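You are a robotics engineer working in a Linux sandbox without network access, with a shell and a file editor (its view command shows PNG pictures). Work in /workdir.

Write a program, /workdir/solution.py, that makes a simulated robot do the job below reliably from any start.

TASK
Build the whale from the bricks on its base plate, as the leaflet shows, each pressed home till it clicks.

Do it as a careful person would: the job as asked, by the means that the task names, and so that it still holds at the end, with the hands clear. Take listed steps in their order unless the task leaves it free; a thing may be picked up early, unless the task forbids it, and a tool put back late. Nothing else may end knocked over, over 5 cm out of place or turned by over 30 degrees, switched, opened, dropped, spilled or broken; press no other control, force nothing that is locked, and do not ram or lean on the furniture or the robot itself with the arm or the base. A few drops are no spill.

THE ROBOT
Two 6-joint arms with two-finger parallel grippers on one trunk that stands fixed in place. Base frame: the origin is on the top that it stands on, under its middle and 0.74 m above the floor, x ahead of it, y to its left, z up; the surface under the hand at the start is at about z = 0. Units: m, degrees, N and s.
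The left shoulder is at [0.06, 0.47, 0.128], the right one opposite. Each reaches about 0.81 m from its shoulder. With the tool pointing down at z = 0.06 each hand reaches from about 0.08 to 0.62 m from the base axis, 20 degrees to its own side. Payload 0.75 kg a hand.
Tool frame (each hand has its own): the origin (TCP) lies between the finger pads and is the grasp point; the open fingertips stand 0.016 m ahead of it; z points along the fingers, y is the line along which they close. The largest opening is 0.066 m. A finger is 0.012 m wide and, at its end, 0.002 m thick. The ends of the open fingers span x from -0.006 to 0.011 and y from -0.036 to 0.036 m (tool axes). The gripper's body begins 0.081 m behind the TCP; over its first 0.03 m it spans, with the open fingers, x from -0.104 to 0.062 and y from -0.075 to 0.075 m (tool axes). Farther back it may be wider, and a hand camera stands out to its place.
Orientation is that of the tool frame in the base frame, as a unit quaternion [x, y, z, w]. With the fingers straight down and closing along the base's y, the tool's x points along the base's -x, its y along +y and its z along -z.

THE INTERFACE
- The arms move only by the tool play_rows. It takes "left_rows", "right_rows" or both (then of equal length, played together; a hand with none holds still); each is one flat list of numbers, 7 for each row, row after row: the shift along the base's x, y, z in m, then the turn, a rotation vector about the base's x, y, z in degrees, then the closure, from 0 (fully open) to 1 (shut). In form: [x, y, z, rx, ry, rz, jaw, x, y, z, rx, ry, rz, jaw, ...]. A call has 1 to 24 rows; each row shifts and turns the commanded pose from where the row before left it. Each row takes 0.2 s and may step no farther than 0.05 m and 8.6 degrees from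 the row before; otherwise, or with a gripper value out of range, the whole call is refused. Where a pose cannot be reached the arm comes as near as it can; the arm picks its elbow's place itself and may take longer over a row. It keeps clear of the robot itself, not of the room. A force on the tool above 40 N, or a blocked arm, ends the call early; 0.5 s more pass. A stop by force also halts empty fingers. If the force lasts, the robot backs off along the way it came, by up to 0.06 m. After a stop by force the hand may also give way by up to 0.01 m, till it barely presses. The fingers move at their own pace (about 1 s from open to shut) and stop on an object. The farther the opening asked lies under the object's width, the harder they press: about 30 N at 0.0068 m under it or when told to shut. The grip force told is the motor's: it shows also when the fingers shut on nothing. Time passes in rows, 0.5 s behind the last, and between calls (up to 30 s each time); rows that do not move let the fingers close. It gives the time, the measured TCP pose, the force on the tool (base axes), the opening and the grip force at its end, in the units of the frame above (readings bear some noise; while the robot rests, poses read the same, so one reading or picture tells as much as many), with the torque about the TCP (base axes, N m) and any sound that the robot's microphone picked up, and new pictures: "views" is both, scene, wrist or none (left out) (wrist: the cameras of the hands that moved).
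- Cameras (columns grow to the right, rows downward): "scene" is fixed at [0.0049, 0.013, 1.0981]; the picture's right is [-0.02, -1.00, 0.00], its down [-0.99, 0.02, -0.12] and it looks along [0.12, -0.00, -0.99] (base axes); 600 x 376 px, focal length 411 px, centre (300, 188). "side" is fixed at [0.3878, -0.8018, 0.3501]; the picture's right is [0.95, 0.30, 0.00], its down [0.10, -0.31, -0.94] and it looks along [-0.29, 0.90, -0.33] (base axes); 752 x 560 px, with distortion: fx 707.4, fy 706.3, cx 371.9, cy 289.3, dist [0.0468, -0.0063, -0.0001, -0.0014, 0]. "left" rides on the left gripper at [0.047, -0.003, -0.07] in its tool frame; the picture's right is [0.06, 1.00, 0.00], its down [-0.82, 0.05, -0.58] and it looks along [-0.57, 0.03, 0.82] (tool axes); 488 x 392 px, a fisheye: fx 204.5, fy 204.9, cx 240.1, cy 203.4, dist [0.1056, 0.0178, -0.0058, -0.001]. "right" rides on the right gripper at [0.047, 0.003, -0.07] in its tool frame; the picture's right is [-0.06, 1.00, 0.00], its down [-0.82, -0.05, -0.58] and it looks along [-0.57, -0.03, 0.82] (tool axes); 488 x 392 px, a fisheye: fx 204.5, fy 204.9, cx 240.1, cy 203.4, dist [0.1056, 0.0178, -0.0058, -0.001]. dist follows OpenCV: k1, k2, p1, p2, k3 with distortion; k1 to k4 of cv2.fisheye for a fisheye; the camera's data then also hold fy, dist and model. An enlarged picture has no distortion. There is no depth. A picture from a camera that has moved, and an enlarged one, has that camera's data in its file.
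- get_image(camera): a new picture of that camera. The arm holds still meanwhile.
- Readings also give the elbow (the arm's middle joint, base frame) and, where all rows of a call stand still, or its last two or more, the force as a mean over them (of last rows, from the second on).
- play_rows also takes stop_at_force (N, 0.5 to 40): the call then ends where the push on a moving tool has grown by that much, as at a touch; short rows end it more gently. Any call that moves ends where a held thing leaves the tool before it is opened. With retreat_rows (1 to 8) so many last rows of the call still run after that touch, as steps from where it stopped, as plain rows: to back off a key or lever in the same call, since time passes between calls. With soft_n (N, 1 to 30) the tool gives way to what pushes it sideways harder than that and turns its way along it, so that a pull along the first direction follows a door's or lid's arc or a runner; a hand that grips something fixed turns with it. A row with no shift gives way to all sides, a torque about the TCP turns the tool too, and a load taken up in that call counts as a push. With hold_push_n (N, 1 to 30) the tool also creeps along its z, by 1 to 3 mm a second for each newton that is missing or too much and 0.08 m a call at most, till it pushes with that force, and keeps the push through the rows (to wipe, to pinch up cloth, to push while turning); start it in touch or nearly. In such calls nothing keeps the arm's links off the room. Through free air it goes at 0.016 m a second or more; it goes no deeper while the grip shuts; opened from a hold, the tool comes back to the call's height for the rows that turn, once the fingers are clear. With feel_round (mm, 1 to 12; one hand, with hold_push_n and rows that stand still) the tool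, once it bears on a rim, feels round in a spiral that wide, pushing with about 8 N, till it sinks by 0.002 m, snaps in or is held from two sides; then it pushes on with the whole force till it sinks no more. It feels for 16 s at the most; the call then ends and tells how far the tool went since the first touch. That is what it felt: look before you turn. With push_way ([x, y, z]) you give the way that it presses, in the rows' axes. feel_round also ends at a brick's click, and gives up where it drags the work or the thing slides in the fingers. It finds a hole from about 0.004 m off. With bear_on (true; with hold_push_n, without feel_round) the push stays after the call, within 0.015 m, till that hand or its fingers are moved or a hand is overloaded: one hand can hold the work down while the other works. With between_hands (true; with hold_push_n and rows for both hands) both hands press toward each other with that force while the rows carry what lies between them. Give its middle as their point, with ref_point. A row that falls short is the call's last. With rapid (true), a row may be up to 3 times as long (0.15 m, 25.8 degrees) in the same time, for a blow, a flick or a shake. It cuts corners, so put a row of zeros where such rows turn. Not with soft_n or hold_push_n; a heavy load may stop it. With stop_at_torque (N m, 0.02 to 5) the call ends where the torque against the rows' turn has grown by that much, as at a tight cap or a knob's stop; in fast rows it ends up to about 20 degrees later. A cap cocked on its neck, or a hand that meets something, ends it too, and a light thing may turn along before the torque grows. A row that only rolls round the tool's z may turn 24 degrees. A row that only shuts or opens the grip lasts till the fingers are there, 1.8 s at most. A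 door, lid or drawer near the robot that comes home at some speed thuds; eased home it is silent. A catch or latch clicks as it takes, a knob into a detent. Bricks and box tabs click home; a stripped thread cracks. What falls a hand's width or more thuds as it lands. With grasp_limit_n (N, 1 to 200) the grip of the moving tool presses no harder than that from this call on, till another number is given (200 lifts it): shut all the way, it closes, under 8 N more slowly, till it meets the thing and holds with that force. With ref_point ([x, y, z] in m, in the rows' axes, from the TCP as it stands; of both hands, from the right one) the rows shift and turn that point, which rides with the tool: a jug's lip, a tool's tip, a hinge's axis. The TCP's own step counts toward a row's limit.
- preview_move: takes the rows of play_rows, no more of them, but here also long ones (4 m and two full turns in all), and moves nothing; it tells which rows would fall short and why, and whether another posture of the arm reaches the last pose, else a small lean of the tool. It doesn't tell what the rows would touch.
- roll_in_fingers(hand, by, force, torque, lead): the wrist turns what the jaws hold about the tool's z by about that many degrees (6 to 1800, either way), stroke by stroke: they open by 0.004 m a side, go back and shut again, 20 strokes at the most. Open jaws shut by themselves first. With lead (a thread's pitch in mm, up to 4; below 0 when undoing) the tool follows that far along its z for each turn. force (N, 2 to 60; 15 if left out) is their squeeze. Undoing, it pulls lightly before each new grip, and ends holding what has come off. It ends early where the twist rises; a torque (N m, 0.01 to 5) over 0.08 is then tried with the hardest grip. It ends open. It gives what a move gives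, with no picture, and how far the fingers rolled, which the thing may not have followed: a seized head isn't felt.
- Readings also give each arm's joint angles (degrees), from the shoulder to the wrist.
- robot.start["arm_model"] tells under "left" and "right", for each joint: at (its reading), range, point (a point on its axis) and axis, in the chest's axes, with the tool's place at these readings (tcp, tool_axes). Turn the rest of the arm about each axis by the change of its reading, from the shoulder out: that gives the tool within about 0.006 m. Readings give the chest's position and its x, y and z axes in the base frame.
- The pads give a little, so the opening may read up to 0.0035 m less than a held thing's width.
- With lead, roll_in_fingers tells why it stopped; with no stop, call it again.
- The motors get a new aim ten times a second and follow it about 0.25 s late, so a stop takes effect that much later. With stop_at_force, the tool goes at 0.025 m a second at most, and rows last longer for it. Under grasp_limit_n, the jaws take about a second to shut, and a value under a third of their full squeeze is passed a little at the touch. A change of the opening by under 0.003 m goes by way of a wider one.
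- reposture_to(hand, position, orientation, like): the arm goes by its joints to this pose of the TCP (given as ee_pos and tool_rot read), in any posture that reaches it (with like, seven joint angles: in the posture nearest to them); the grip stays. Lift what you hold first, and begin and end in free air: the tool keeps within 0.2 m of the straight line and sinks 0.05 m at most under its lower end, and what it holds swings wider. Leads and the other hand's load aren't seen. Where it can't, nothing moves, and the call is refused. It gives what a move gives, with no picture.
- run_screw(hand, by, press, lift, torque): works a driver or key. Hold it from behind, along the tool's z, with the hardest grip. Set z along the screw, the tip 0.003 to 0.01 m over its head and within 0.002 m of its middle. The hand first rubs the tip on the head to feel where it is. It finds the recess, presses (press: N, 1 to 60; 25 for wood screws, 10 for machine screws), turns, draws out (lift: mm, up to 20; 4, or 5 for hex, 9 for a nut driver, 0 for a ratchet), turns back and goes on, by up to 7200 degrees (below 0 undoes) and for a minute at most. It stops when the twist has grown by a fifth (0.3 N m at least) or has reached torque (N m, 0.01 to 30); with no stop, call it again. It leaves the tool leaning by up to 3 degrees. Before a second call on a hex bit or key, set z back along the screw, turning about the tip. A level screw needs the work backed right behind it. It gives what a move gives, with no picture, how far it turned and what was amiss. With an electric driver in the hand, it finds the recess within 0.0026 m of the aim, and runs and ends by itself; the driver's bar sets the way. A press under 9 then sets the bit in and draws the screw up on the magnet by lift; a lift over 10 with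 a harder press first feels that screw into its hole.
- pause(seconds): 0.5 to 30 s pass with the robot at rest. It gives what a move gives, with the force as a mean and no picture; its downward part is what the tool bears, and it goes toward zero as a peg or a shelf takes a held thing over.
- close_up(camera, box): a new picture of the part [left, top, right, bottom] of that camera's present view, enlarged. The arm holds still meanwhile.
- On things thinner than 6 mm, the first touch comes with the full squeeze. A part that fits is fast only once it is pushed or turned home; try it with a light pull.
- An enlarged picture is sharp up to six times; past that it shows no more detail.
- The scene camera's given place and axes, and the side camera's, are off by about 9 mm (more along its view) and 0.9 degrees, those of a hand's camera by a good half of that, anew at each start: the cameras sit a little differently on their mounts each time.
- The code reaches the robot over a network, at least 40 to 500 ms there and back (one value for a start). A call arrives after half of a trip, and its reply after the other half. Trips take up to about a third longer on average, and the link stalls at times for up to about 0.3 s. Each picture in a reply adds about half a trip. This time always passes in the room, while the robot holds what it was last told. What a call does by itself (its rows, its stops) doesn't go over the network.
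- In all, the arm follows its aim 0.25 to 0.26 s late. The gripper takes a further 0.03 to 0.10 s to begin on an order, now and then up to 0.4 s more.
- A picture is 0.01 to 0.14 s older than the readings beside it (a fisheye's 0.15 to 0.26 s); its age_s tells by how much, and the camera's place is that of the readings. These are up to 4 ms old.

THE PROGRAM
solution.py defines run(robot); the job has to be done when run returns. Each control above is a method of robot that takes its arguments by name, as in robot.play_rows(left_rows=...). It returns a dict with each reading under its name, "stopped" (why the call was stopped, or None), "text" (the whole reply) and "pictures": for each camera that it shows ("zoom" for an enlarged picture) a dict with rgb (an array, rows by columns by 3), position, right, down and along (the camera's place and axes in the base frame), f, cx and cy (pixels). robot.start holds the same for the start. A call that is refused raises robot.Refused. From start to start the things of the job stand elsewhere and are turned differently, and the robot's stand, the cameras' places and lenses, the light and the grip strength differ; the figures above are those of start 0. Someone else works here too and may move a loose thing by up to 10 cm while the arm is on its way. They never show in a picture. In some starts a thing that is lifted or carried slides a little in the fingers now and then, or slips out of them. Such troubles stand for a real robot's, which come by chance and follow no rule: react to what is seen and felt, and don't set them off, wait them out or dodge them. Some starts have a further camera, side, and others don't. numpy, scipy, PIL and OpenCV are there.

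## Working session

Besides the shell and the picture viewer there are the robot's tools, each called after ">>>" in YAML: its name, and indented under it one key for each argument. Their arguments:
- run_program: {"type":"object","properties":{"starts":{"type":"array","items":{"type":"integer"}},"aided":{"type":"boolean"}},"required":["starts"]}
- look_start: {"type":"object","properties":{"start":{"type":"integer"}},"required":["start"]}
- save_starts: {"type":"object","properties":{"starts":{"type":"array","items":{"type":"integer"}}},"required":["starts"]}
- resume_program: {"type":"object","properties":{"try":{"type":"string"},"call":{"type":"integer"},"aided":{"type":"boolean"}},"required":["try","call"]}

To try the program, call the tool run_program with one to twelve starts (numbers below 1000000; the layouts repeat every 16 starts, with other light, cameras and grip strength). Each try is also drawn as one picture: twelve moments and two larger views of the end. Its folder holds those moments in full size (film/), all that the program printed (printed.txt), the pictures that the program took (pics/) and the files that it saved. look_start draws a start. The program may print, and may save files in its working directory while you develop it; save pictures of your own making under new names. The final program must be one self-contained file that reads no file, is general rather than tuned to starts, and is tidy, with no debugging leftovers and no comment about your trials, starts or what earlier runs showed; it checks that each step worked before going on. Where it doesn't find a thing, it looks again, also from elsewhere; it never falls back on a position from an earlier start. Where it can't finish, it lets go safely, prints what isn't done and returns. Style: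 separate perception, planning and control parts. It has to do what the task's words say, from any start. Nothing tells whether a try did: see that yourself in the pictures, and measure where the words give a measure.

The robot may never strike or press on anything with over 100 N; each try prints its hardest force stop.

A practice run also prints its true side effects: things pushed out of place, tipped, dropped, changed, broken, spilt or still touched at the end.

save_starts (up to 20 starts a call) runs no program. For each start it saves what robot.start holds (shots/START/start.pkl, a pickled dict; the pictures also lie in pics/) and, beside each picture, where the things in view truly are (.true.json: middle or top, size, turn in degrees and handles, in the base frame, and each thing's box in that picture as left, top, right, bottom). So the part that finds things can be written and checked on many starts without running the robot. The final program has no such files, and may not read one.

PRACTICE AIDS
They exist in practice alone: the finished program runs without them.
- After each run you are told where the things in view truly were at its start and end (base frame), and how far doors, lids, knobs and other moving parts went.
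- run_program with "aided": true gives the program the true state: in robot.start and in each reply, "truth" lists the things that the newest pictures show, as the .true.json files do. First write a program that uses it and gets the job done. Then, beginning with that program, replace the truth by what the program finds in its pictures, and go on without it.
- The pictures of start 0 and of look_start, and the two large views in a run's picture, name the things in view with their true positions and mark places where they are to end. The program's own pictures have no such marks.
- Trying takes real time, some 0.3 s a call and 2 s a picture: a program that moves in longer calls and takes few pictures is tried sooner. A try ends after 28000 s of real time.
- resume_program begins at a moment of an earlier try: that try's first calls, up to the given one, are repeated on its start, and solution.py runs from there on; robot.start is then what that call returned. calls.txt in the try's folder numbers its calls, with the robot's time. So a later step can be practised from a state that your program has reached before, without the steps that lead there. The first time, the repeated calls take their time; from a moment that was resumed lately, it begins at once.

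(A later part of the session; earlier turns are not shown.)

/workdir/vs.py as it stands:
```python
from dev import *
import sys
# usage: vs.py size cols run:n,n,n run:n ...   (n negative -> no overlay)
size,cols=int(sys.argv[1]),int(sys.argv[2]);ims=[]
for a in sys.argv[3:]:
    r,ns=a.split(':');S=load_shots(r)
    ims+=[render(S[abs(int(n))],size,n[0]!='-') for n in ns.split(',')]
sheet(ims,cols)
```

>>> run_program:
  starts: [131,132,133,134,135,136,137,138,139,140,141,142]

```text
start 131: the program ran to its end; ended at 1459 s after 610 calls; force stops 0; side effects: none; picture: runs/041_start131/film.png
truly, at the start (base frame, m): light green base plate middle [0.281, 0.034, 0.013], turned 164.0 degrees; white two-by-four brick middle [0.331, 0.247, 0.02], turned -128.0 degrees; white two-by-three brick middle [0.217, 0.252, 0.02], turned -81.0 degrees; grey two-by-six building plate middle [0.192, -0.204, 0.013], turned -83.0 degrees; red two-by-two building plate middle [0.202, -0.107, 0.013], turned -108.0 degrees; blue two-by-four building plate middle [0.275, 0.167, 0.013], turned -26.0 degrees; blue two-by-four brick middle [0.302, -0.084, 0.02], turned -81.0 degrees; blue two-by-two sloped brick middle [0.393, 0.339, 0.02], turned 162.0 degrees; blue two-by-two brick middle [0.342, 0.147, 0.02], turned 3.0 degrees; grey two-by-four building plate middle [-0.005, 0.174, 0.005], turned 119.0 degrees; blue two-by-two sloped brick middle [0.223, 0.535, 0.012], turned -113.0 degrees; light blue round brick middle [0.193, 0.188, 0.02], turned -98.0 degrees; white round plate middle [0.365, -0.23, 0.013], turned -63.0 degrees; building board middle [0.285, 0.07, 0.007], turned -90.0 degrees; whale leaflet middle [0.546, 0.051, 0.133], turned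 -91.0 degrees
truly, at the end (base frame, m): light green base plate middle [0.284, 0.03, 0.013], turned 163.0 degrees; white two-by-four brick middle [0.315, 0.021, 0.026], turned -17.0 degrees; white two-by-three brick middle [0.261, 0.037, 0.026], turned -17.0 degrees; grey two-by-six building plate middle [0.299, 0.025, 0.039], turned -107.0 degrees; red two-by-two building plate middle [0.33, 0.016, 0.039], turned -17.0 degrees; blue two-by-four building plate middle [0.253, 0.039, 0.039], turned -17.0 degrees; blue two-by-four brick middle [0.315, 0.021, 0.052], turned -17.0 degrees; blue two-by-two sloped brick middle [0.269, 0.035, 0.052], turned 163.0 degrees; blue two-by-two brick middle [0.238, 0.044, 0.052], turned 73.0 degrees; grey two-by-four building plate middle [0.238, 0.044, 0.064], turned 73.0 degrees; blue two-by-two sloped brick middle [0.33, 0.016, 0.071], turned -16.0 degrees; light blue round brick middle [0.299, 0.025, 0.071], turned -16.0 degrees; white round plate middle [0.299, 0.025, 0.084], turned -17.0 degrees
Setback: no blue sloped brick can be taken
Setback: no blue sloped brick can be taken
Setback: no blue sloped brick can be taken
The whale is built.
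clock 1458.5

start 132: the program ran to its end; ended at 489 s after 322 calls; force stops 0; side effects: none; picture: runs/041_start132/film.png
truly, at the start (base frame, m): light green base plate middle [0.228, -0.015, 0.013], turned 100.0 degrees; white two-by-four brick middle [0.329, 0.316, 0.02], turned -124.0 degrees; white two-by-three brick middle [0.229, 0.295, 0.02], turned -163.0 degrees; grey two-by-six building plate middle [0.364, 0.001, 0.013], turned 100.0 degrees; red two-by-two building plate middle [0.223, -0.335, 0.013], turned -36.0 degrees; blue two-by-four building plate middle [0.012, 0.188, 0.005], turned 126.0 degrees; blue two-by-four brick middle [0.274, -0.185, 0.02], turned -120.0 degrees; blue two-by-two sloped brick middle [0.268, 0.496, 0.012], turned -74.0 degrees; blue two-by-two brick middle [0.199, -0.14, 0.02], turned -24.0 degrees; grey two-by-four building plate middle [0.382, 0.163, 0.013], turned 123.0 degrees; blue two-by-two sloped brick middle [0.109, 0.084, 0.012], turned 69.0 degrees; light blue round brick middle [0.291, 0.114, 0.02], turned 33.0 degrees; white round plate middle [0.106, -0.079, 0.005], turned 54.0 degrees; building board middle [0.289, 0.003, 0.007], turned -90.0 degrees; whale leaflet middle [0.54, 0.043, 0.133], turned -90.0 degrees
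truly, at the end (base frame, m): light green base plate middle [0.225, -0.017, 0.013], turned 100.0 degrees; white two-by-four brick middle [0.22, 0.015, 0.026], turned 100.0 degrees; white two-by-three brick middle [0.229, -0.04, 0.026], turned 100.0 degrees; grey two-by-six building plate middle [0.223, -0.001, 0.039], turned -170.0 degrees; red two-by-two building plate middle [0.217, 0.03, 0.039], turned 10.0 degrees; blue two-by-four building plate middle [0.231, -0.048, 0.039], turned 100.0 degrees; blue two-by-four brick middle [0.22, 0.015, 0.052], turned -80.0 degrees; blue two-by-two sloped brick middle [0.228, -0.033, 0.052], turned -80.0 degrees; blue two-by-two brick middle [0.234, -0.064, 0.052], turned 10.0 degrees; grey two-by-four building plate middle [0.234, -0.064, 0.065], turned 10.0 degrees; blue two-by-two sloped brick middle [0.217, 0.031, 0.071], turned 100.0 degrees; light blue round brick middle [0.223, -0.001, 0.071], turned 10.0 degrees; white round plate middle [0.223, -0.001, 0.084], turned 100.0 degrees
Setback: the grey 2x6 plate has slid too far in the fingers
The whale is built.
clock 488.8

start 133: the program ran to its end; ended at 798 s after 433 calls; force stops 0; side effects: none; picture: runs/041_start133/film.png
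truly, at the start (base frame, m): light green base plate middle [0.374, -0.121, 0.013], turned 57.0 degrees; white two-by-four brick middle [0.394, 0.16, 0.02], turned -1.0 degrees; white two-by-three brick middle [0.36, 0.279, 0.02], turned -117.0 degrees; grey two-by-six building plate middle [0.162, -0.348, 0.005], turned -118.0 degrees; red two-by-two building plate middle [0.136, 0.002, 0.005], turned 106.0 degrees; blue two-by-four building plate middle [0.247, 0.067, 0.013], turned -2.0 degrees; blue two-by-four brick middle [0.353, -0.399, 0.02], turned 159.0 degrees; blue two-by-two sloped brick middle [0.164, 0.189, 0.012], turned 51.0 degrees; blue two-by-two brick middle [0.092, -0.181, 0.012], turned 95.0 degrees; grey two-by-four building plate middle [0.235, 0.396, 0.005], turned 166.0 degrees; blue two-by-two sloped brick middle [0.26, 0.136, 0.02], turned 10.0 degrees; light blue round brick middle [0.33, 0.048, 0.02], turned -90.0 degrees; white round plate middle [0.283, -0.333, 0.013], turned -141.0 degrees; building board middle [0.335, -0.08, 0.007], turned -90.0 degrees
truly, at the end (base frame, m): light green base plate middle [0.366, -0.128, 0.013], turned 58.0 degrees; white two-by-four brick middle [0.383, -0.1, 0.026], turned -122.0 degrees; white two-by-three brick middle [0.354, -0.148, 0.026], turned -122.0 degrees; grey two-by-six building plate middle [0.375, -0.114, 0.039], turned 148.0 degrees; red two-by-two building plate middle [0.392, -0.087, 0.039], turned 58.0 degrees; blue two-by-four building plate middle [0.35, -0.155, 0.039], turned 58.0 degrees; blue two-by-four brick middle [0.383, -0.1, 0.052], turned -122.0 degrees; blue two-by-two sloped brick middle [0.392, -0.087, 0.071], turned 58.0 degrees; blue two-by-two brick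 middle [0.341, -0.169, 0.052], turned 58.0 degrees; grey two-by-four building plate middle [0.341, -0.169, 0.064], turned -32.0 degrees; blue two-by-two sloped brick middle [0.358, -0.141, 0.052], turned -122.0 degrees; light blue round brick middle [0.375, -0.114, 0.071], turned -31.0 degrees; white round plate middle [0.375, -0.114, 0.084], turned -122.0 degrees
Setback: the grey 2x6 plate has slid too far in the fingers
The whale is built.
clock 798.0

start 134: the program ran to its end; ended at 720 s after 407 calls; force stops 0; side effects: none; picture: runs/041_start134/film.png
truly, at the start (base frame, m): light green base plate middle [0.3, -0.035, 0.013], turned -132.0 degrees; white two-by-four brick middle [0.391, 0.239, 0.02], turned 85.0 degrees; white two-by-three brick middle [0.333, 0.336, 0.02], turned 39.0 degrees; grey two-by-six building plate middle [0.325, -0.334, 0.013], turned -66.0 degrees; red two-by-two building plate middle [0.113, 0.018, 0.005], turned 35.0 degrees; blue two-by-four building plate middle [0.18, 0.051, 0.013], turned -91.0 degrees; blue two-by-four brick middle [0.179, -0.347, 0.02], turned -95.0 degrees; blue two-by-two sloped brick middle [0.254, 0.437, 0.012], turned 4.0 degrees; blue two-by-two brick middle [0.253, -0.196, 0.02], turned 25.0 degrees; grey two-by-four building plate middle [0.338, 0.156, 0.013], turned 61.0 degrees; blue two-by-two sloped brick middle [0.026, 0.232, 0.012], turned -47.0 degrees; light blue round brick middle [0.035, 0.075, 0.012], turned -90.0 degrees; white round plate middle [0.38, -0.211, 0.013], turned 83.0 degrees; building board middle [0.285, -0.03, 0.007], turned -90.0 degrees; whale leaflet middle [0.546, -0.033, 0.133], turned -92.0 degrees
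truly, at the end (base frame, m): light green base plate middle [0.295, -0.038, 0.013], turned -129.0 degrees; white two-by-four brick middle [0.315, -0.014, 0.026], turned 51.0 degrees; white two-by-three brick middle [0.28, -0.057, 0.026], turned 50.0 degrees; grey two-by-six building plate middle [0.305, -0.026, 0.039], turned -39.0 degrees; red two-by-two building plate middle [0.326, -0.001, 0.039], turned 50.0 degrees; blue two-by-four building plate middle [0.275, -0.063, 0.039], turned -130.0 degrees; blue two-by-four brick middle [0.315, -0.014, 0.052], turned -129.0 degrees; blue two-by-two sloped brick middle [0.285, -0.051, 0.052], turned -130.0 degrees; blue two-by-two brick middle [0.265, -0.075, 0.052], turned 50.0 degrees; grey two-by-four building plate middle [0.265, -0.075, 0.065], turned 140.0 degrees; blue two-by-two sloped brick middle [0.325, -0.001, 0.071], turned 51.0 degrees; light blue round brick middle [0.305, -0.026, 0.071], turned 141.0 degrees; white round plate middle [0.305, -0.026, 0.084], turned 51.0 degrees
The whale is built.
clock 719.7

start 135: the program ran to its end; ended at 704 s after 406 calls; force stops 0; side effects: none; picture: runs/041_start135/film.png
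truly, at the start (base frame, m): light green base plate middle [0.309, -0.037, 0.013], turned 103.0 degrees; white two-by-four brick middle [0.341, 0.301, 0.02], turned 31.0 degrees; white two-by-three brick middle [0.431, 0.136, 0.02], turned 71.0 degrees; grey two-by-six building plate middle [0.4, -0.283, 0.013], turned 158.0 degrees; red two-by-two building plate middle [0.178, 0.078, 0.005], turned 94.0 degrees; blue two-by-four building plate middle [0.254, 0.105, 0.013], turned -139.0 degrees; blue two-by-four brick middle [0.438, -0.173, 0.02], turned 73.0 degrees; blue two-by-two sloped brick middle [0.375, 0.489, 0.012], turned 42.0 degrees; blue two-by-two brick middle [0.092, -0.106, 0.012], turned -175.0 degrees; grey two-by-four building plate middle [0.027, 0.155, 0.005], turned -143.0 degrees; blue two-by-two sloped brick middle [0.142, 0.209, 0.012], turned -59.0 degrees; light blue round brick middle [0.32, 0.181, 0.02], turned 54.0 degrees; white round plate middle [0.222, -0.326, 0.013], turned 162.0 degrees; building board middle [0.335, 0.02, 0.007], turned -90.0 degrees; whale leaflet middle [0.607, 0.001, 0.133], turned -93.0 degrees
truly, at the end (base frame, m): light green base plate middle [0.307, -0.027, 0.013], turned 104.0 degrees; white two-by-four brick middle [0.299, 0.005, 0.026], turned -76.0 degrees; white two-by-three brick middle [0.313, -0.05, 0.026], turned 104.0 degrees; grey two-by-six building plate middle [0.303, -0.011, 0.039], turned -166.0 degrees; red two-by-two building plate middle [0.296, 0.02, 0.039], turned 104.0 degrees; blue two-by-four building plate middle [0.314, -0.058, 0.039], turned -77.0 degrees; blue two-by-four brick middle [0.299, 0.005, 0.052], turned 104.0 degrees; blue two-by-two sloped brick middle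 [0.311, -0.042, 0.052], turned -76.0 degrees; blue two-by-two brick middle [0.318, -0.073, 0.052], turned -166.0 degrees; grey two-by-four building plate middle [0.318, -0.073, 0.064], turned 14.0 degrees; blue two-by-two sloped brick middle [0.296, 0.02, 0.071], turned 104.0 degrees; light blue round brick middle [0.303, -0.011, 0.071], turned 14.0 degrees; white round plate middle [0.303, -0.011, 0.084], turned -76.0 degrees
Setback: the red 2x2 plate is no longer where it was
The whale is built.
clock 703.9

start 136: the program ran to its end; ended at 571 s after 362 calls; force stops 0; side effects: none; picture: runs/041_start136/film.png
truly, at the start (base frame, m): light green base plate middle [0.273, -0.027, 0.013], turned -103.0 degrees; white two-by-four brick middle [0.354, 0.139, 0.02], turned 173.0 degrees; white two-by-three brick middle [0.155, 0.104, 0.012], turned -118.0 degrees; grey two-by-six building plate middle [0.393, -0.27, 0.013], turned 67.0 degrees; red two-by-two building plate middle [0.412, -0.09, 0.013], turned 180.0 degrees; blue two-by-four building plate middle [0.38, 0.476, 0.005], turned 10.0 degrees; blue two-by-four brick middle [0.421, -0.171, 0.02], turned -28.0 degrees; blue two-by-two sloped brick middle [0.206, 0.465, 0.012], turned -179.0 degrees; blue two-by-two brick middle [0.259, -0.297, 0.02], turned -134.0 degrees; grey two-by-four building plate middle [0.406, 0.24, 0.013], turned -112.0 degrees; blue two-by-two sloped brick middle [0.239, 0.141, 0.02], turned 66.0 degrees; light blue round brick middle [0.145, 0.205, 0.012], turned 96.0 degrees; white round plate middle [0.406, -0.038, 0.013], turned 76.0 degrees; building board middle [0.335, 0.02, 0.007], turned -90.0 degrees; whale leaflet middle [0.612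, 0.049, 0.133], turned -90.0 degrees
truly, at the end (base frame, m): light green base plate middle [0.273, -0.035, 0.013], turned -101.0 degrees; white two-by-four brick middle [0.267, -0.066, 0.026], turned 79.0 degrees; white two-by-three brick middle [0.278, -0.011, 0.026], turned -101.0 degrees; grey two-by-six building plate middle [0.27, -0.051, 0.039], turned -11.0 degrees; red two-by-two building plate middle [0.264, -0.082, 0.039], turned 169.0 degrees; blue two-by-four building plate middle [0.279, -0.004, 0.039], turned -101.0 degrees; blue two-by-four brick middle [0.267, -0.066, 0.052], turned -101.0 degrees; blue two-by-two sloped brick middle [0.276, -0.019, 0.052], turned 79.0 degrees; blue two-by-two brick middle [0.282, 0.012, 0.052], turned -101.0 degrees; grey two-by-four building plate middle [0.282, 0.012, 0.064], turned -11.0 degrees; blue two-by-two sloped brick middle [0.264, -0.082, 0.071], turned -101.0 degrees; light blue round brick middle [0.27, -0.051, 0.071], turned 79.0 degrees; white round plate middle [0.27, -0.051, 0.084], turned 79.0 degrees
Setback: the left arm was stopped: stopped in row 13 (left hand): the held thing left the tool; the commanded pose is now the measured one
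Setback: the red 2x2 plate is no longer where it was
The whale is built.
clock 571.3

start 137: the program ran to its end; ended at 823 s after 448 calls; force stops 0; side effects: none; picture: runs/041_start137/film.png
truly, at the start (base frame, m): light green base plate middle [0.368, 0.058, 0.013], turned -29.0 degrees; white two-by-four brick middle [0.239, 0.484, 0.012], turned 5.0 degrees; white two-by-three brick middle [0.234, 0.244, 0.02], turned 155.0 degrees; grey two-by-six building plate middle [0.404, -0.185, 0.013], turned 12.0 degrees; red two-by-two building plate middle [0.423, -0.109, 0.013], turned -21.0 degrees; blue two-by-four building plate middle [0.488, 0.469, 0.005], turned -167.0 degrees; blue two-by-four brick middle [0.31, -0.102, 0.02], turned -20.0 degrees; blue two-by-two sloped brick middle [0.403, 0.371, 0.02], turned -48.0 degrees; blue two-by-two brick middle [0.358, -0.335, 0.02], turned 13.0 degrees; grey two-by-four building plate middle [0.32, 0.361, 0.013], turned 143.0 degrees; blue two-by-two sloped brick middle [0.116, 0.162, 0.012], turned -23.0 degrees; light blue round brick middle [0.406, 0.207, 0.02], turned 35.0 degrees; white round plate middle [0.088, -0.125, 0.005], turned -87.0 degrees; building board middle [0.335, 0.02, 0.007], turned -90.0 degrees; whale leaflet middle [0.608, 0.043, 0.133], turned -92.0 degrees
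truly, at the end (base frame, m): light green base plate middle [0.366, 0.058, 0.013], turned -29.0 degrees; white two-by-four brick middle [0.338, 0.073, 0.026], turned -29.0 degrees; white two-by-three brick middle [0.387, 0.047, 0.026], turned 151.0 degrees; grey two-by-six building plate middle [0.352, 0.066, 0.039], turned 61.0 degrees; red two-by-two building plate middle [0.324, 0.081, 0.039], turned -29.0 degrees; blue two-by-four building plate middle [0.394, 0.043, 0.039], turned 151.0 degrees; blue two-by-four brick middle [0.338, 0.073, 0.052], turned 151.0 degrees; blue two-by-two sloped brick middle [0.38, 0.05, 0.052], turned -29.0 degrees; blue two-by-two brick middle [0.408, 0.035, 0.052], turned 151.0 degrees; grey two-by-four building plate middle [0.408, 0.035, 0.064], turned -119.0 degrees; blue two-by-two sloped brick middle [0.323, 0.081, 0.071], turned 152.0 degrees; light blue round brick middle [0.352, 0.066, 0.071], turned 61.0 degrees; white round plate middle [0.352, 0.066, 0.084], turned -29.0 degrees
Setback: the white 2x4 brick is no longer where it was
Setback: the left arm was stopped: stopped in row 7 (left hand): the held thing left the tool; the commanded pose is now the measured one
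The whale is built.
clock 823.0

start 138: the program ran to its end; ended at 864 s after 457 calls; force stops 0; side effects: none; picture: runs/041_start138/film.png
truly, at the start (base frame, m): light green base plate middle [0.327, 0.107, 0.013], turned -174.0 degrees; white two-by-four brick middle [0.242, 0.02, 0.02], turned -178.0 degrees; white two-by-three brick middle [0.252, 0.466, 0.012], turned -42.0 degrees; grey two-by-six building plate middle [0.272, -0.063, 0.013], turned 3.0 degrees; red two-by-two building plate middle [0.351, -0.045, 0.013], turned -95.0 degrees; blue two-by-four building plate middle [0.357, 0.207, 0.013], turned -28.0 degrees; blue two-by-four brick middle [0.423, -0.266, 0.02], turned 5.0 degrees; blue two-by-two sloped brick middle [0.26, 0.306, 0.02], turned 105.0 degrees; blue two-by-two brick middle [0.353, -0.149, 0.02], turned -123.0 degrees; grey two-by-four building plate middle [0.419, 0.356, 0.013], turned -44.0 degrees; blue two-by-two sloped brick middle [0.385, 0.459, 0.012], turned 149.0 degrees; light blue round brick middle [0.108, 0.129, 0.012], turned 54.0 degrees; white round plate middle [0.304, -0.292, 0.013], turned -1.0 degrees; building board middle [0.339, 0.003, 0.007], turned -91.0 degrees; whale leaflet middle [0.605, 0.018, 0.133], turned -89.0 degrees
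truly, at the end (base frame, m): light green base plate middle [0.326, 0.109, 0.013], turned -175.0 degrees; white two-by-four brick middle [0.358, 0.112, 0.026], turned -175.0 degrees; white two-by-three brick middle [0.302, 0.107, 0.026], turned 5.0 degrees; grey two-by-six building plate middle [0.342, 0.111, 0.039], turned 95.0 degrees; red two-by-two building plate middle [0.373, 0.114, 0.039], turned -85.0 degrees; blue two-by-four building plate middle [0.294, 0.106, 0.039], turned 5.0 degrees; blue two-by-four brick middle [0.358, 0.112, 0.052], turned -175.0 degrees; blue two-by-two sloped brick middle [0.374, 0.114, 0.071], turned 5.0 degrees; blue two-by-two brick middle [0.278, 0.105, 0.052], turned 5.0 degrees; grey two-by-four building plate middle [0.278, 0.105, 0.065], turned -85.0 degrees; blue two-by-two sloped brick middle [0.31, 0.108, 0.052], turned -175.0 degrees; light blue round brick middle [0.342, 0.111, 0.071], turned -175.0 degrees; white round plate middle [0.342, 0.11, 0.084], turned -175.0 degrees
Setback: the right arm was stopped: stopped in row 15 (right hand): the held thing left the tool; the commanded pose is now the measured one
Setback: the left arm was stopped: stopped in row 9 (left hand): the held thing left the tool; the commanded pose is now the measured one
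Setback: the left arm was stopped: stopped in row 11 (left hand): the held thing left the tool; the commanded pose is now the measured one
The whale is built.
clock 863.5

start 139: the program ran to its end; ended at 1508 s after 680 calls; force stops 0; side effects: none; picture: runs/041_start139/film.png
truly, at the start (base frame, m): light green base plate middle [0.373, -0.017, 0.013], turned 81.0 degrees; white two-by-four brick middle [0.227, 0.176, 0.02], turned -87.0 degrees; white two-by-three brick middle [0.085, 0.117, 0.012], turned -47.0 degrees; grey two-by-six building plate middle [0.15, -0.149, 0.005], turned 145.0 degrees; red two-by-two building plate middle [0.259, 0.089, 0.013], turned 172.0 degrees; blue two-by-four building plate middle [0.215, 0.495, 0.005], turned -110.0 degrees; blue two-by-four brick middle [0.142, -0.036, 0.012], turned -22.0 degrees; blue two-by-two sloped brick middle [0.428, 0.491, 0.012], turned 25.0 degrees; blue two-by-two brick middle [0.344, -0.333, 0.02], turned -139.0 degrees; grey two-by-four building plate middle [0.319, 0.368, 0.013], turned -105.0 degrees; blue two-by-two sloped brick middle [0.299, 0.269, 0.02], turned 97.0 degrees; light blue round brick middle [0.391, 0.147, 0.02], turned 121.0 degrees; white round plate middle [0.386, -0.24, 0.013], turned -52.0 degrees; building board middle [0.335, 0.02, 0.007], turned -90.0 degrees; whale leaflet middle [0.603, 0.027, 0.133], turned -87.0 degrees
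truly, at the end (base frame, m): light green base plate middle [0.373, -0.016, 0.013], turned 81.0 degrees; white two-by-four brick middle [0.368, -0.047, 0.026], turned -99.0 degrees; white two-by-three brick middle [0.377, 0.008, 0.026], turned -99.0 degrees; grey two-by-six building plate middle [0.37, -0.032, 0.039], turned -9.0 degrees; red two-by-two building plate middle [0.365, -0.063, 0.039], turned 171.0 degrees; blue two-by-four building plate middle [0.378, 0.016, 0.039], turned 81.0 degrees; blue two-by-four brick middle [0.368, -0.047, 0.052], turned 81.0 degrees; blue two-by-two sloped brick middle [0.428, 0.491, 0.012], turned 25.0 degrees; blue two-by-two brick middle [0.38, 0.032, 0.052], turned -99.0 degrees; grey two-by-four building plate middle [0.38, 0.032, 0.065], turned -9.0 degrees; blue two-by-two sloped brick middle [0.375, 0.0, 0.052], turned 81.0 degrees; light blue round brick middle [0.391, 0.147, 0.02], turned 121.0 degrees; white round plate middle [0.386, -0.24, 0.013], turned -52.0 degrees; building board middle [0.335, 0.02, 0.007], turned -90.0 degrees
Setback: no blue sloped brick can be taken
Setback: no blue sloped brick can be taken
Setback: no blue sloped brick can be taken
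Setback: no blue sloped brick can be taken

start 140: the program ran to its end; ended at 860 s after 428 calls; force stops 0; side effects: none; picture: runs/041_start140/film.png
truly, at the start (base frame, m): light green base plate middle [0.356, 0.009, 0.013], turned -84.0 degrees; white two-by-four brick middle [0.348, 0.184, 0.02], turned -51.0 degrees; white two-by-three brick middle [0.241, 0.358, 0.02], turned -108.0 degrees; grey two-by-six building plate middle [0.161, 0.004, 0.005], turned 74.0 degrees; red two-by-two building plate middle [0.128, 0.118, 0.005], turned 36.0 degrees; blue two-by-four building plate middle [0.26, 0.282, 0.013], turned -78.0 degrees; blue two-by-four brick middle [0.45, -0.11, 0.02], turned 77.0 degrees; blue two-by-two sloped brick middle [0.363, 0.428, 0.02], turned 69.0 degrees; blue two-by-two brick middle [0.425, -0.188, 0.02], turned 85.0 degrees; grey two-by-four building plate middle [0.07, 0.23, 0.005], turned 41.0 degrees; blue two-by-two sloped brick middle [0.153, 0.19, 0.012], turned -68.0 degrees; light blue round brick middle [0.417, 0.223, 0.02], turned 134.0 degrees; white round plate middle [0.213, -0.165, 0.015], turned 41.0 degrees; building board middle [0.342, 0.054, 0.007], turned -89.0 degrees; whale leaflet middle [0.612, 0.09, 0.133], turned -87.0 degrees
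truly, at the end (base frame, m): light green base plate middle [0.353, 0.017, 0.013], turned -85.0 degrees; white two-by-four brick middle [0.35, 0.049, 0.026], turned -85.0 degrees; white two-by-three brick middle [0.355, -0.007, 0.026], turned -85.0 degrees; grey two-by-six building plate middle [0.351, 0.033, 0.039], turned 5.0 degrees; red two-by-two building plate middle [0.349, 0.065, 0.039], turned 5.0 degrees; blue two-by-four building plate middle [0.355, -0.015, 0.039], turned -85.0 degrees; blue two-by-four brick middle [0.35, 0.049, 0.052], turned 95.0 degrees; blue two-by-two sloped brick middle [0.354, 0.001, 0.052], turned -85.0 degrees; blue two-by-two brick middle [0.357, -0.031, 0.052], turned 95.0 degrees; grey two-by-four building plate middle [0.357, -0.031, 0.065], turned 5.0 degrees; blue two-by-two sloped brick middle [0.349, 0.065, 0.071], turned 95.0 degrees; light blue round brick middle [0.351, 0.033, 0.071], turned 95.0 degrees; white round plate middle [0.351, 0.033, 0.084], turned 5.0 degrees
The whale is built.
clock 860.3

start 141: the program ran to its end; ended at 725 s after 418 calls; force stops 0; side effects: none; picture: runs/041_start141/film.png
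truly, at the start (base frame, m): light green base plate middle [0.326, -0.146, 0.013], turned 87.0 degrees; white two-by-four brick middle [0.09, 0.16, 0.012], turned 74.0 degrees; white two-by-three brick middle [0.318, 0.274, 0.02], turned -151.0 degrees; grey two-by-six building plate middle [0.124, -0.235, 0.005], turned 104.0 degrees; red two-by-two building plate middle [0.387, -0.349, 0.013], turned -89.0 degrees; blue two-by-four building plate middle [0.383, 0.41, 0.005], turned -109.0 degrees; blue two-by-four brick middle [0.308, -0.41, 0.02], turned -138.0 degrees; blue two-by-two sloped brick middle [0.261, 0.379, 0.012], turned 46.0 degrees; blue two-by-two brick middle [0.228, -0.038, 0.02], turned -88.0 degrees; grey two-by-four building plate middle [0.393, -0.016, 0.013], turned 64.0 degrees; blue two-by-two sloped brick middle [0.306, 0.215, 0.02], turned -100.0 degrees; light blue round brick middle [0.261, 0.136, 0.02], turned 32.0 degrees; white round plate middle [0.231, -0.435, 0.013], turned 79.0 degrees; building board middle [0.335, -0.08, 0.007], turned -90.0 degrees
truly, at the end (base frame, m): light green base plate middle [0.325, -0.146, 0.013], turned 87.0 degrees; white two-by-four brick middle [0.326, -0.114, 0.026], turned 87.0 degrees; white two-by-three brick middle [0.323, -0.17, 0.026], turned 87.0 degrees; grey two-by-six building plate middle [0.325, -0.13, 0.039], turned -3.0 degrees; red two-by-two building plate middle [0.327, -0.098, 0.039], turned -3.0 degrees; blue two-by-four building plate middle [0.323, -0.178, 0.039], turned 87.0 degrees; blue two-by-four brick middle [0.326, -0.114, 0.052], turned -93.0 degrees; blue two-by-two sloped brick middle [0.327, -0.098, 0.071], turned 87.0 degrees; blue two-by-two brick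 middle [0.322, -0.194, 0.052], turned -93.0 degrees; grey two-by-four building plate middle [0.322, -0.194, 0.065], turned -3.0 degrees; blue two-by-two sloped brick middle [0.324, -0.162, 0.052], turned -93.0 degrees; light blue round brick middle [0.325, -0.13, 0.071], turned -3.0 degrees; white round plate middle [0.325, -0.13, 0.084], turned 177.0 degrees; building board middle [0.335, -0.08, 0.007], turned -90.0 degrees
Setback: the blue 2x4 plate slipped out of the fingers
The whale is built.
clock 725.0

start 142: the program ran to its end; ended at 599 s after 370 calls; force stops 0; side effects: none; picture: runs/041_start142/film.png
truly, at the start (base frame, m): light green base plate middle [0.4, -0.047, 0.013], turned 94.0 degrees; white two-by-four brick middle [0.325, 0.157, 0.02], turned 8.0 degrees; white two-by-three brick middle [0.068, 0.148, 0.012], turned -121.0 degrees; grey two-by-six building plate middle [0.409, -0.246, 0.013], turned -113.0 degrees; red two-by-two building plate middle [0.351, -0.344, 0.013], turned -36.0 degrees; blue two-by-four building plate middle [0.432, 0.095, 0.013], turned 117.0 degrees; blue two-by-four brick middle [0.231, -0.243, 0.02], turned 105.0 degrees; blue two-by-two sloped brick middle [0.42, 0.183, 0.02], turned -69.0 degrees; blue two-by-two brick middle [0.169, 0.033, 0.012], turned 91.0 degrees; grey two-by-four building plate middle [0.144, 0.26, 0.005], turned 54.0 degrees; blue two-by-two sloped brick middle [0.243, -0.024, 0.02], turned 140.0 degrees; light blue round brick middle [0.329, 0.475, 0.012], turned 22.0 degrees; white round plate middle [0.312, -0.155, 0.013], turned 53.0 degrees; building board middle [0.335, 0.02, 0.007], turned -90.0 degrees; whale leaflet middle [0.606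, 0.043, 0.133], turned -89.0 degrees
truly, at the end (base frame, m): light green base plate middle [0.373, -0.036, 0.013], turned 94.0 degrees; white two-by-four brick middle [0.375, -0.068, 0.026], turned -86.0 degrees; white two-by-three brick middle [0.371, -0.012, 0.026], turned -86.0 degrees; grey two-by-six building plate middle [0.374, -0.052, 0.039], turned -176.0 degrees; red two-by-two building plate middle [0.376, -0.084, 0.039], turned 4.0 degrees; blue two-by-four building plate middle [0.371, -0.004, 0.039], turned 94.0 degrees; blue two-by-four brick middle [0.375, -0.068, 0.052], turned 94.0 degrees; blue two-by-two sloped brick middle [0.376, -0.084, 0.071], turned -86.0 degrees; blue two-by-two brick middle [0.37, 0.012, 0.052], turned 94.0 degrees; grey two-by-four building plate middle [0.37, 0.012, 0.064], turned 4.0 degrees; blue two-by-two sloped brick middle [0.372, -0.02, 0.052], turned 94.0 degrees; light blue round brick middle [0.374, -0.052, 0.071], turned -86.0 degrees; white round plate middle [0.374, -0.052, 0.084], turned 94.0 degrees
The whale is built.
clock 598.5
```

```bash
cd /workdir; for r in 139 131; do echo == $r; awk '/STEP 9/{f=1} f' runs/041_start$r/log.txt | grep -v "follow\|rim" | cut -c1-210 | head -42; done
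```

```text
== 139
  570 ==== STEP 9 blue sloped brick
  570 travel left (300 479 200.0 y-0 t0.0)
  576 travel right (-105 -293 66.4 y135 t0.0)
  583   #103 scan
  583 scan []
  583 travel right (300 -479 200.0 y-0 t0.0)
  590   #104 scene
  590 scene board 0.80 (329 24 0.0 y-90 t0.0) base 0.56 (366 -10 8.0 y-98 t0.0) [light blue round brick 0.60 (-106 587 0.0 y11 t0.1), light blue round brick 1.84 (386 150 8.3 y31 t0.3), white round plate 1.77 (
  590 travel right (14 99 66.4 y-180 t0.0)
  609   #105 scan
  609 scan []
  609 travel right (-104 -250 66.4 y-135 t0.0)
  617   #106 scan
  617 scan []
  617 travel right (300 -479 200.0 y-0 t0.0)
  629   #107 scene
  629 scene board 0.80 (329 24 0.0 y-90 t0.0) base 0.57 (366 -10 8.0 y-98 t0.0) [light blue round brick 0.60 (-106 587 0.0 y11 t0.1), light blue round brick 1.84 (386 150 8.3 y31 t0.3), white round plate 1.77 (
  629 travel right (14 99 66.4 y-180 t0.0)
  648   #108 scan
  648 scan []
  648 travel right (-105 -278 66.4 y-0 t0.0)
  658   #109 scan
  658 scan []
  658 travel right (300 -479 200.0 y-0 t0.0)
  666   #110 scene
  666 scene board 0.80 (329 24 0.0 y-90 t0.0) base 0.56 (366 -10 8.0 y-98 t0.0) [light blue round brick 0.59 (-106 587 0.0 y11 t0.1), light blue round brick 1.84 (386 150 8.3 y31 t0.3), white round plate 1.77 (
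  666 travel right (14 99 66.4 y-180 t0.0)
  684   #111 scan
  684 scan []
  684 travel right (-105 -291 66.4 y45 t0.0)
  695   #112 scan
  695 scan []
  695 SETBACK no blue sloped brick can be taken
  698   #113 scan
  698 scan []
  698 travel right (360 -58 101.2 y82 t0.0)
  705   #114 base
  705 stray 0.37 (363 -16 69.2 y68 t46.1) 14 [((0, 180), 0.0, 0), ((20,), 0.0, 0), ((40, 90), 0.37, 150), ((140, 160), 0.37, 150), ((65, 115), 0.37, 150), ((45, 135), 0.37, 150)]
  705 travel right (345 -26 125.6 y21 t0.0)
  738   #115 base
  738 calib 0.57 False (371 -13 8.0 y-99 t0.0) [ 0.65 -0.04  0.17 -1.25  0.87  1.04]
  738 stray 0.12 (366 2 67.9 y9 t43.9) 14 [((0, 180), 0.0, 0), ((20,), 0.0, 0), ((40, 90), 0.0, 0), ((140, 160), 0.0, 0), ((65, 115), 0.0, 0), ((45, 135), 0.12, 223)]
== 131
  476 ==== STEP 9 blue sloped brick
  476 travel left (300 480 200.0 y-0 t0.0)
  484 travel right (233 -586 66.4 y-45 t0.0)
  488   #86 scan
  488 scan []
  488 travel right (428 -569 66.4 y-0 t0.0)
  493   #87 scan
  493 scan []
  493 travel right (300 -479 200.0 y-0 t0.0)
  498 travel left (358 557 66.4 y-0 t0.0)
  501   #88 scan
  501 scan []
  501 travel left (300 480 200.0 y-0 t0.0)
  504   #89 scene
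  504 scene board 0.85 (297 74 0.0 y-90 t0.0) base 0.53 (288 31 8.0 y-15 t0.0) [light blue round brick 1.41 (200 191 7.3 y83 t0.4), white round plate 1.82 (375 -226 7.6 y27 t0.2), grey 2x6 plate 0.21 (381 -568 
  504 travel right (196 -567 66.4 y-45 t0.0)
  524   #90 scan
  524 scan []
  524 travel right (381 -568 66.4 y-0 t0.0)
  528   #91 scan
  528 scan []
  528 travel right (300 -479 200.0 y-0 t0.0)
  533   #92 scene
  533 scene board 0.85 (297 74 0.0 y-90 t0.0) base 0.53 (288 31 8.0 y-15 t0.0) [light blue round brick 1.43 (200 191 7.5 y84 t0.3), white round plate 1.82 (375 -226 7.6 y27 t0.3), grey 2x6 plate 0.21 (383 -568 
  533 travel right (196 -607 66.4 y90 t0.0)
  559   #93 scan
  559 scan []
  559 travel right (383 -568 66.4 y-135 t0.0)
  572   #94 scan
  572 scan []
  572 travel right (300 -479 200.0 y-0 t0.0)
  579   #95 scene
  579 scene board 0.85 (297 74 0.0 y-90 t0.0) base 0.53 (288 31 8.0 y-15 t0.0) [light blue round brick 1.41 (200 191 7.1 y84 t0.4), white round plate 1.82 (375 -226 7.6 y27 t0.2), grey 2x6 plate 0.21 (380 -568 
  579 travel right (234 -567 66.4 y-180 t0.0)
  604   #96 scan
  604 scan []
  604 travel right (380 -568 66.4 y90 t0.0)
  616   #97 scan
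  616 scan []
  616 SETBACK no blue sloped brick can be taken
  622   #98 scan
  622 scan []
```

```bash
cd /workdir && for r in 139 131; do echo == $r; grep "scene board" runs/041_start$r/log.txt | head -2 | sed -E 's/ [-0-9.]+ y-?[0-9]+ t[0-9.]+//g'; awk '/STEP 0/{exit} {print}' runs/041_start$r/log.txt | grep -E "travel .* 130|scan \[" | cut -c1-250; done; python3 vs.py 900 2 041_start139:104 041_start131:89; awk '/^class Sighting/{f=1} /^def spots_of/{f=0} f' src/d_scan.py
```

```text
== 139
    6 scene board 0.82 (306 33) base 0.65 (345 -5) [blue 2x4 plate 1.84 (188 509), grey 2x4 plate 2.01 (291 381), blue sloped brick 1.55 (272 282), white 2x4 brick 1.95 (199 188), light blue round brick 1.86 (364 159), white 2x3 brick 1.72 (58 128), red 2x2 plate 1.67 (232 101), blue 2x4 brick 1.53 (115 -24), grey 2x6 plate 1.99 (123 -137), white round plate 1.78 (358 -227), blue 2x2 brick 1.63 (317 -321)]
  278 scene board 0.80 (329 24) base 0.62 (370 -17) [blue 2x4 brick 1.71 (137 -34), red 2x2 plate 1.49 (252 88), grey 2x4 plate 1.83 (307 370), blue 2x4 plate 1.84 (211 500), blue sloped brick 1.56 (295 273), light blue round brick 1.85 (386 150), white round plate 1.78 (381 -237), blue 2x2 brick 1.63 (340 -330), grey 2x6 plate 0.32 (-105 -293)]
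   65 travel left (280 50 130.0 y-45 t0.0)
   70 scan [red 2x2 plate 1.71 (252 91 8.4 y-7 t0.9)]
   75 travel right (280 -50 130.0 y45 t0.0)
   80 scan []
   80 travel right (130 -70 130.0 y90 t0.0)
   84 scan [blue 2x4 brick 1.71 (137 -34 -1.7 y158 t0.4)]
== 131
    6 scene board 0.85 (294 78) base 0.57 (286 41) [? 0.00 (355 561), blue sloped brick 1.53 (396 347), white 2x3 brick 1.44 (221 259), white 2x4 brick 1.77 (335 255), light blue round brick 1.41 (197 195), grey 2x4 plate 1.70 (279 175), grey 2x4 plate 1.96 (0 179), blue 2x2 brick 1.64 (346 156), grey 2x4 plate 1.60 (307 -78), red 2x2 plate 1.41 (208 -100), white round plate 1.80 (372 -222), grey 2x6 plate 2.01 (200 -196), grey 2x6 plate 0.42 (426 -565), white 2x4 brick 0.30 (230 -582)]
  504 scene board 0.85 (297 74) base 0.53 (288 31) [light blue round brick 1.41 (200 191), white round plate 1.82 (375 -226), grey 2x6 plate 0.21 (381 -568), grey 2x6 plate 0.22 (196 -567)]
   76 travel left (280 50 130.0 y-45 t0.0)
   81 scan [blue 2x2 brick 1.80 (348 152 7.2 y4 t0.7)]
   87 travel right (280 -50 130.0 y45 t0.0)
   93 scan [blue 2x4 brick 1.95 (311 -82 6.5 y99 t0.9)]
   99 travel left (360 220 130.0 y-45 t0.0)
  102 scan [white 2x4 brick 2.03 (334 250 8.3 y54 t0.5), blue 2x4 plate 1.73 (280 169 7.4 y156 t0.4)]
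  102 travel left (240 260 130.0 y-45 t0.0)
  107 scan [white 2x3 brick 1.83 (221 254 7.6 y101 t0.2), light blue round brick 1.80 (199 190 6.7 y83 t0.3), blue 2x4 plate 1.63 (281 171 5.2 y155 t1.0), blue 2x2 brick 1.59 (351 150 1.8 y94 t0.2)]
class Sighting:
    """A loose part as it was seen: for each kind that it may be, a score and a pose."""

    SURE, CLEAR = 1.1, 1.45

    def __init__(self, middle, tint, guesses):
        self.tint, self.guesses = tint, guesses
        self.kind = max(guesses, key=lambda kind: guesses[kind][0], default=None)
        self.score, self.pose = guesses[self.kind] if guesses else (0.0, pose(middle))
        self.known = self.score > self.SURE
        self.whole, self.inspected = True, False

    def distance(self, point):
        return np.linalg.norm(self.pose[:2, 3] - point[:2])

    def doubt(self, kind):
        """How unlikely it is that this is a part of the given kind."""
        if self.inspected:
            return 0.0 if self.known and self.kind is kind else np.inf
        if self.known and self.whole:
            return self.score - self.guesses.get(kind, (0.0,))[0]
        return 0.15 + 0.1 * colour_distance(self.tint, kind.colour)


def try_kind(ground, patch, kind, place, reach, board, hidden):
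    """Fit one kind of part to a patch. The score sums how well edges, silhouette, studs, colour and height agree."""
    shape = kind.shape
    yaws = np.arange(0, shape.symmetry - 1e-3, min(12 * DEG, 3.5 * MM / shape.half[0]))
    cell = (0.9 if ground.close else 1.2) * MM
    fit = fit_standing(ground.picture, kind.body, place, shape.height, reach, yaws, hidden, cell)
    place = ground.picture.frame @ fit.pose
    outline = ground.silhouette(kind.body, place) & ground.visible
    both = outline & patch
    if not both.any():
        return 0.0, place
    overlap = 0.7 * both.sum() / patch.sum() + 0.3 - 1.5 * (outline & ~grown(patch, 1)).sum() / outline.sum()
    studs = 0.08 * len(shape.studs) * (fit.kind_scores[1] - 0.35)
    tints = ground.tints[both]
    richness = tints[:, 1] - tints[:, 0] if "blue" in kind.colour else np.ones(len(tints))
    off_colour = colour_distance(np.median(tints[richness >= np.percentile(richness, 60)], 0), kind.colour)
    off_height = (place[2, 3] - floor_at(board, place[:3, 3])) / (2 * MM + 0.02 * np.linalg.norm(fit.pose[:3, 3]))
    doubts = 0.03 * min(off_colour, 4) ** 2 + paleness(tints, kind.colour) + 0.08 * min(abs(off_height), 3) ** 2
    return fit.score + overlap + studs - doubts, place


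def identify(ground, patch, board, hidden):
    """Try the kinds that are as large as the patch; if none fits well, smaller ones, for parts may touch."""
    floor = floor_at(board, ground.middle(patch, GROUND_LEVEL))
    coloured = {colour: ground.coloured(patch, colour) for colour in COLOURS}
    rounds = ((0.62, 1.45, True), (1.15, 6, False)) if ground.shows_all(patch) else ((0.4, 6, False),)
    guesses = {}

    def place_in(cells, shape):
        return pose(np.r_[ground.middle(cells, floor + 0.6 * shape.height)[:2], floor])

    for least, most, alone in rounds:
        for kind in LOOSE_KINDS:
            size = max(ground.silhouette(kind.body, place_in(patch, kind.shape)).sum(), 1)
            if least <= patch.sum() / size < most and coloured[kind.colour].sum() > 0.4 * min(least, 1) * size:
                cells, reach = (patch, 8 * MM) if alone else (coloured[kind.colour], 35 * MM)
                guess = try_kind(ground, patch, kind, place_in(cells, kind.shape), reach, board, hidden)
                guesses[kind] = max(guess, guesses.get(kind, guess), key=lambda item: item[0])
        if any(score > Sighting.CLEAR for score, _ in guesses.values()):
            break
    sighting = Sighting(ground.middle(patch, GROUND_LEVEL), np.median(ground.tints[patch], 0), guesses)
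    if sighting.known:
        patch = patch & grown(ground.silhouette(sighting.kind.body, sighting.pose), 13)
    sighting.whole = ground.shows_all(patch)
    return sighting


def find_parts(ground, board, hidden=None, wanted=lambda point, whole: True):
    """Sightings of the loose parts in the picture; a patch that fits no kind counts only if it lies by itself."""
    sightings = []
    patches = [ground.around(patch) for patch in ground.patches(ground.other)]
    while patches:
        piece, patch = patches.pop()
        middle = piece.middle(patch, GROUND_LEVEL)
        border = grown(patch, 6) & ~grown(patch, 2) & piece.visible
        apart = piece.bare[border].sum() / max(border.sum(), 1)
        area = patch.sum() * piece.CELL ** 2
        if area > 0.009 or behind(board, middle) or apart < 0.55 or not wanted(middle, piece.shows_all(patch)):
            continue
        sighting = identify(piece, patch, board, hidden)
        if sighting.known:
            taken = grown(piece.silhouette(sighting.kind.body, sighting.pose), 4)
            patches += [(piece, rest) for rest in piece.patches(patch & ~taken)]
        if sighting.known or (apart > 0.9 and area < 0.005 and sighting.whole):
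            sightings.append(sighting)
    return sightings
```

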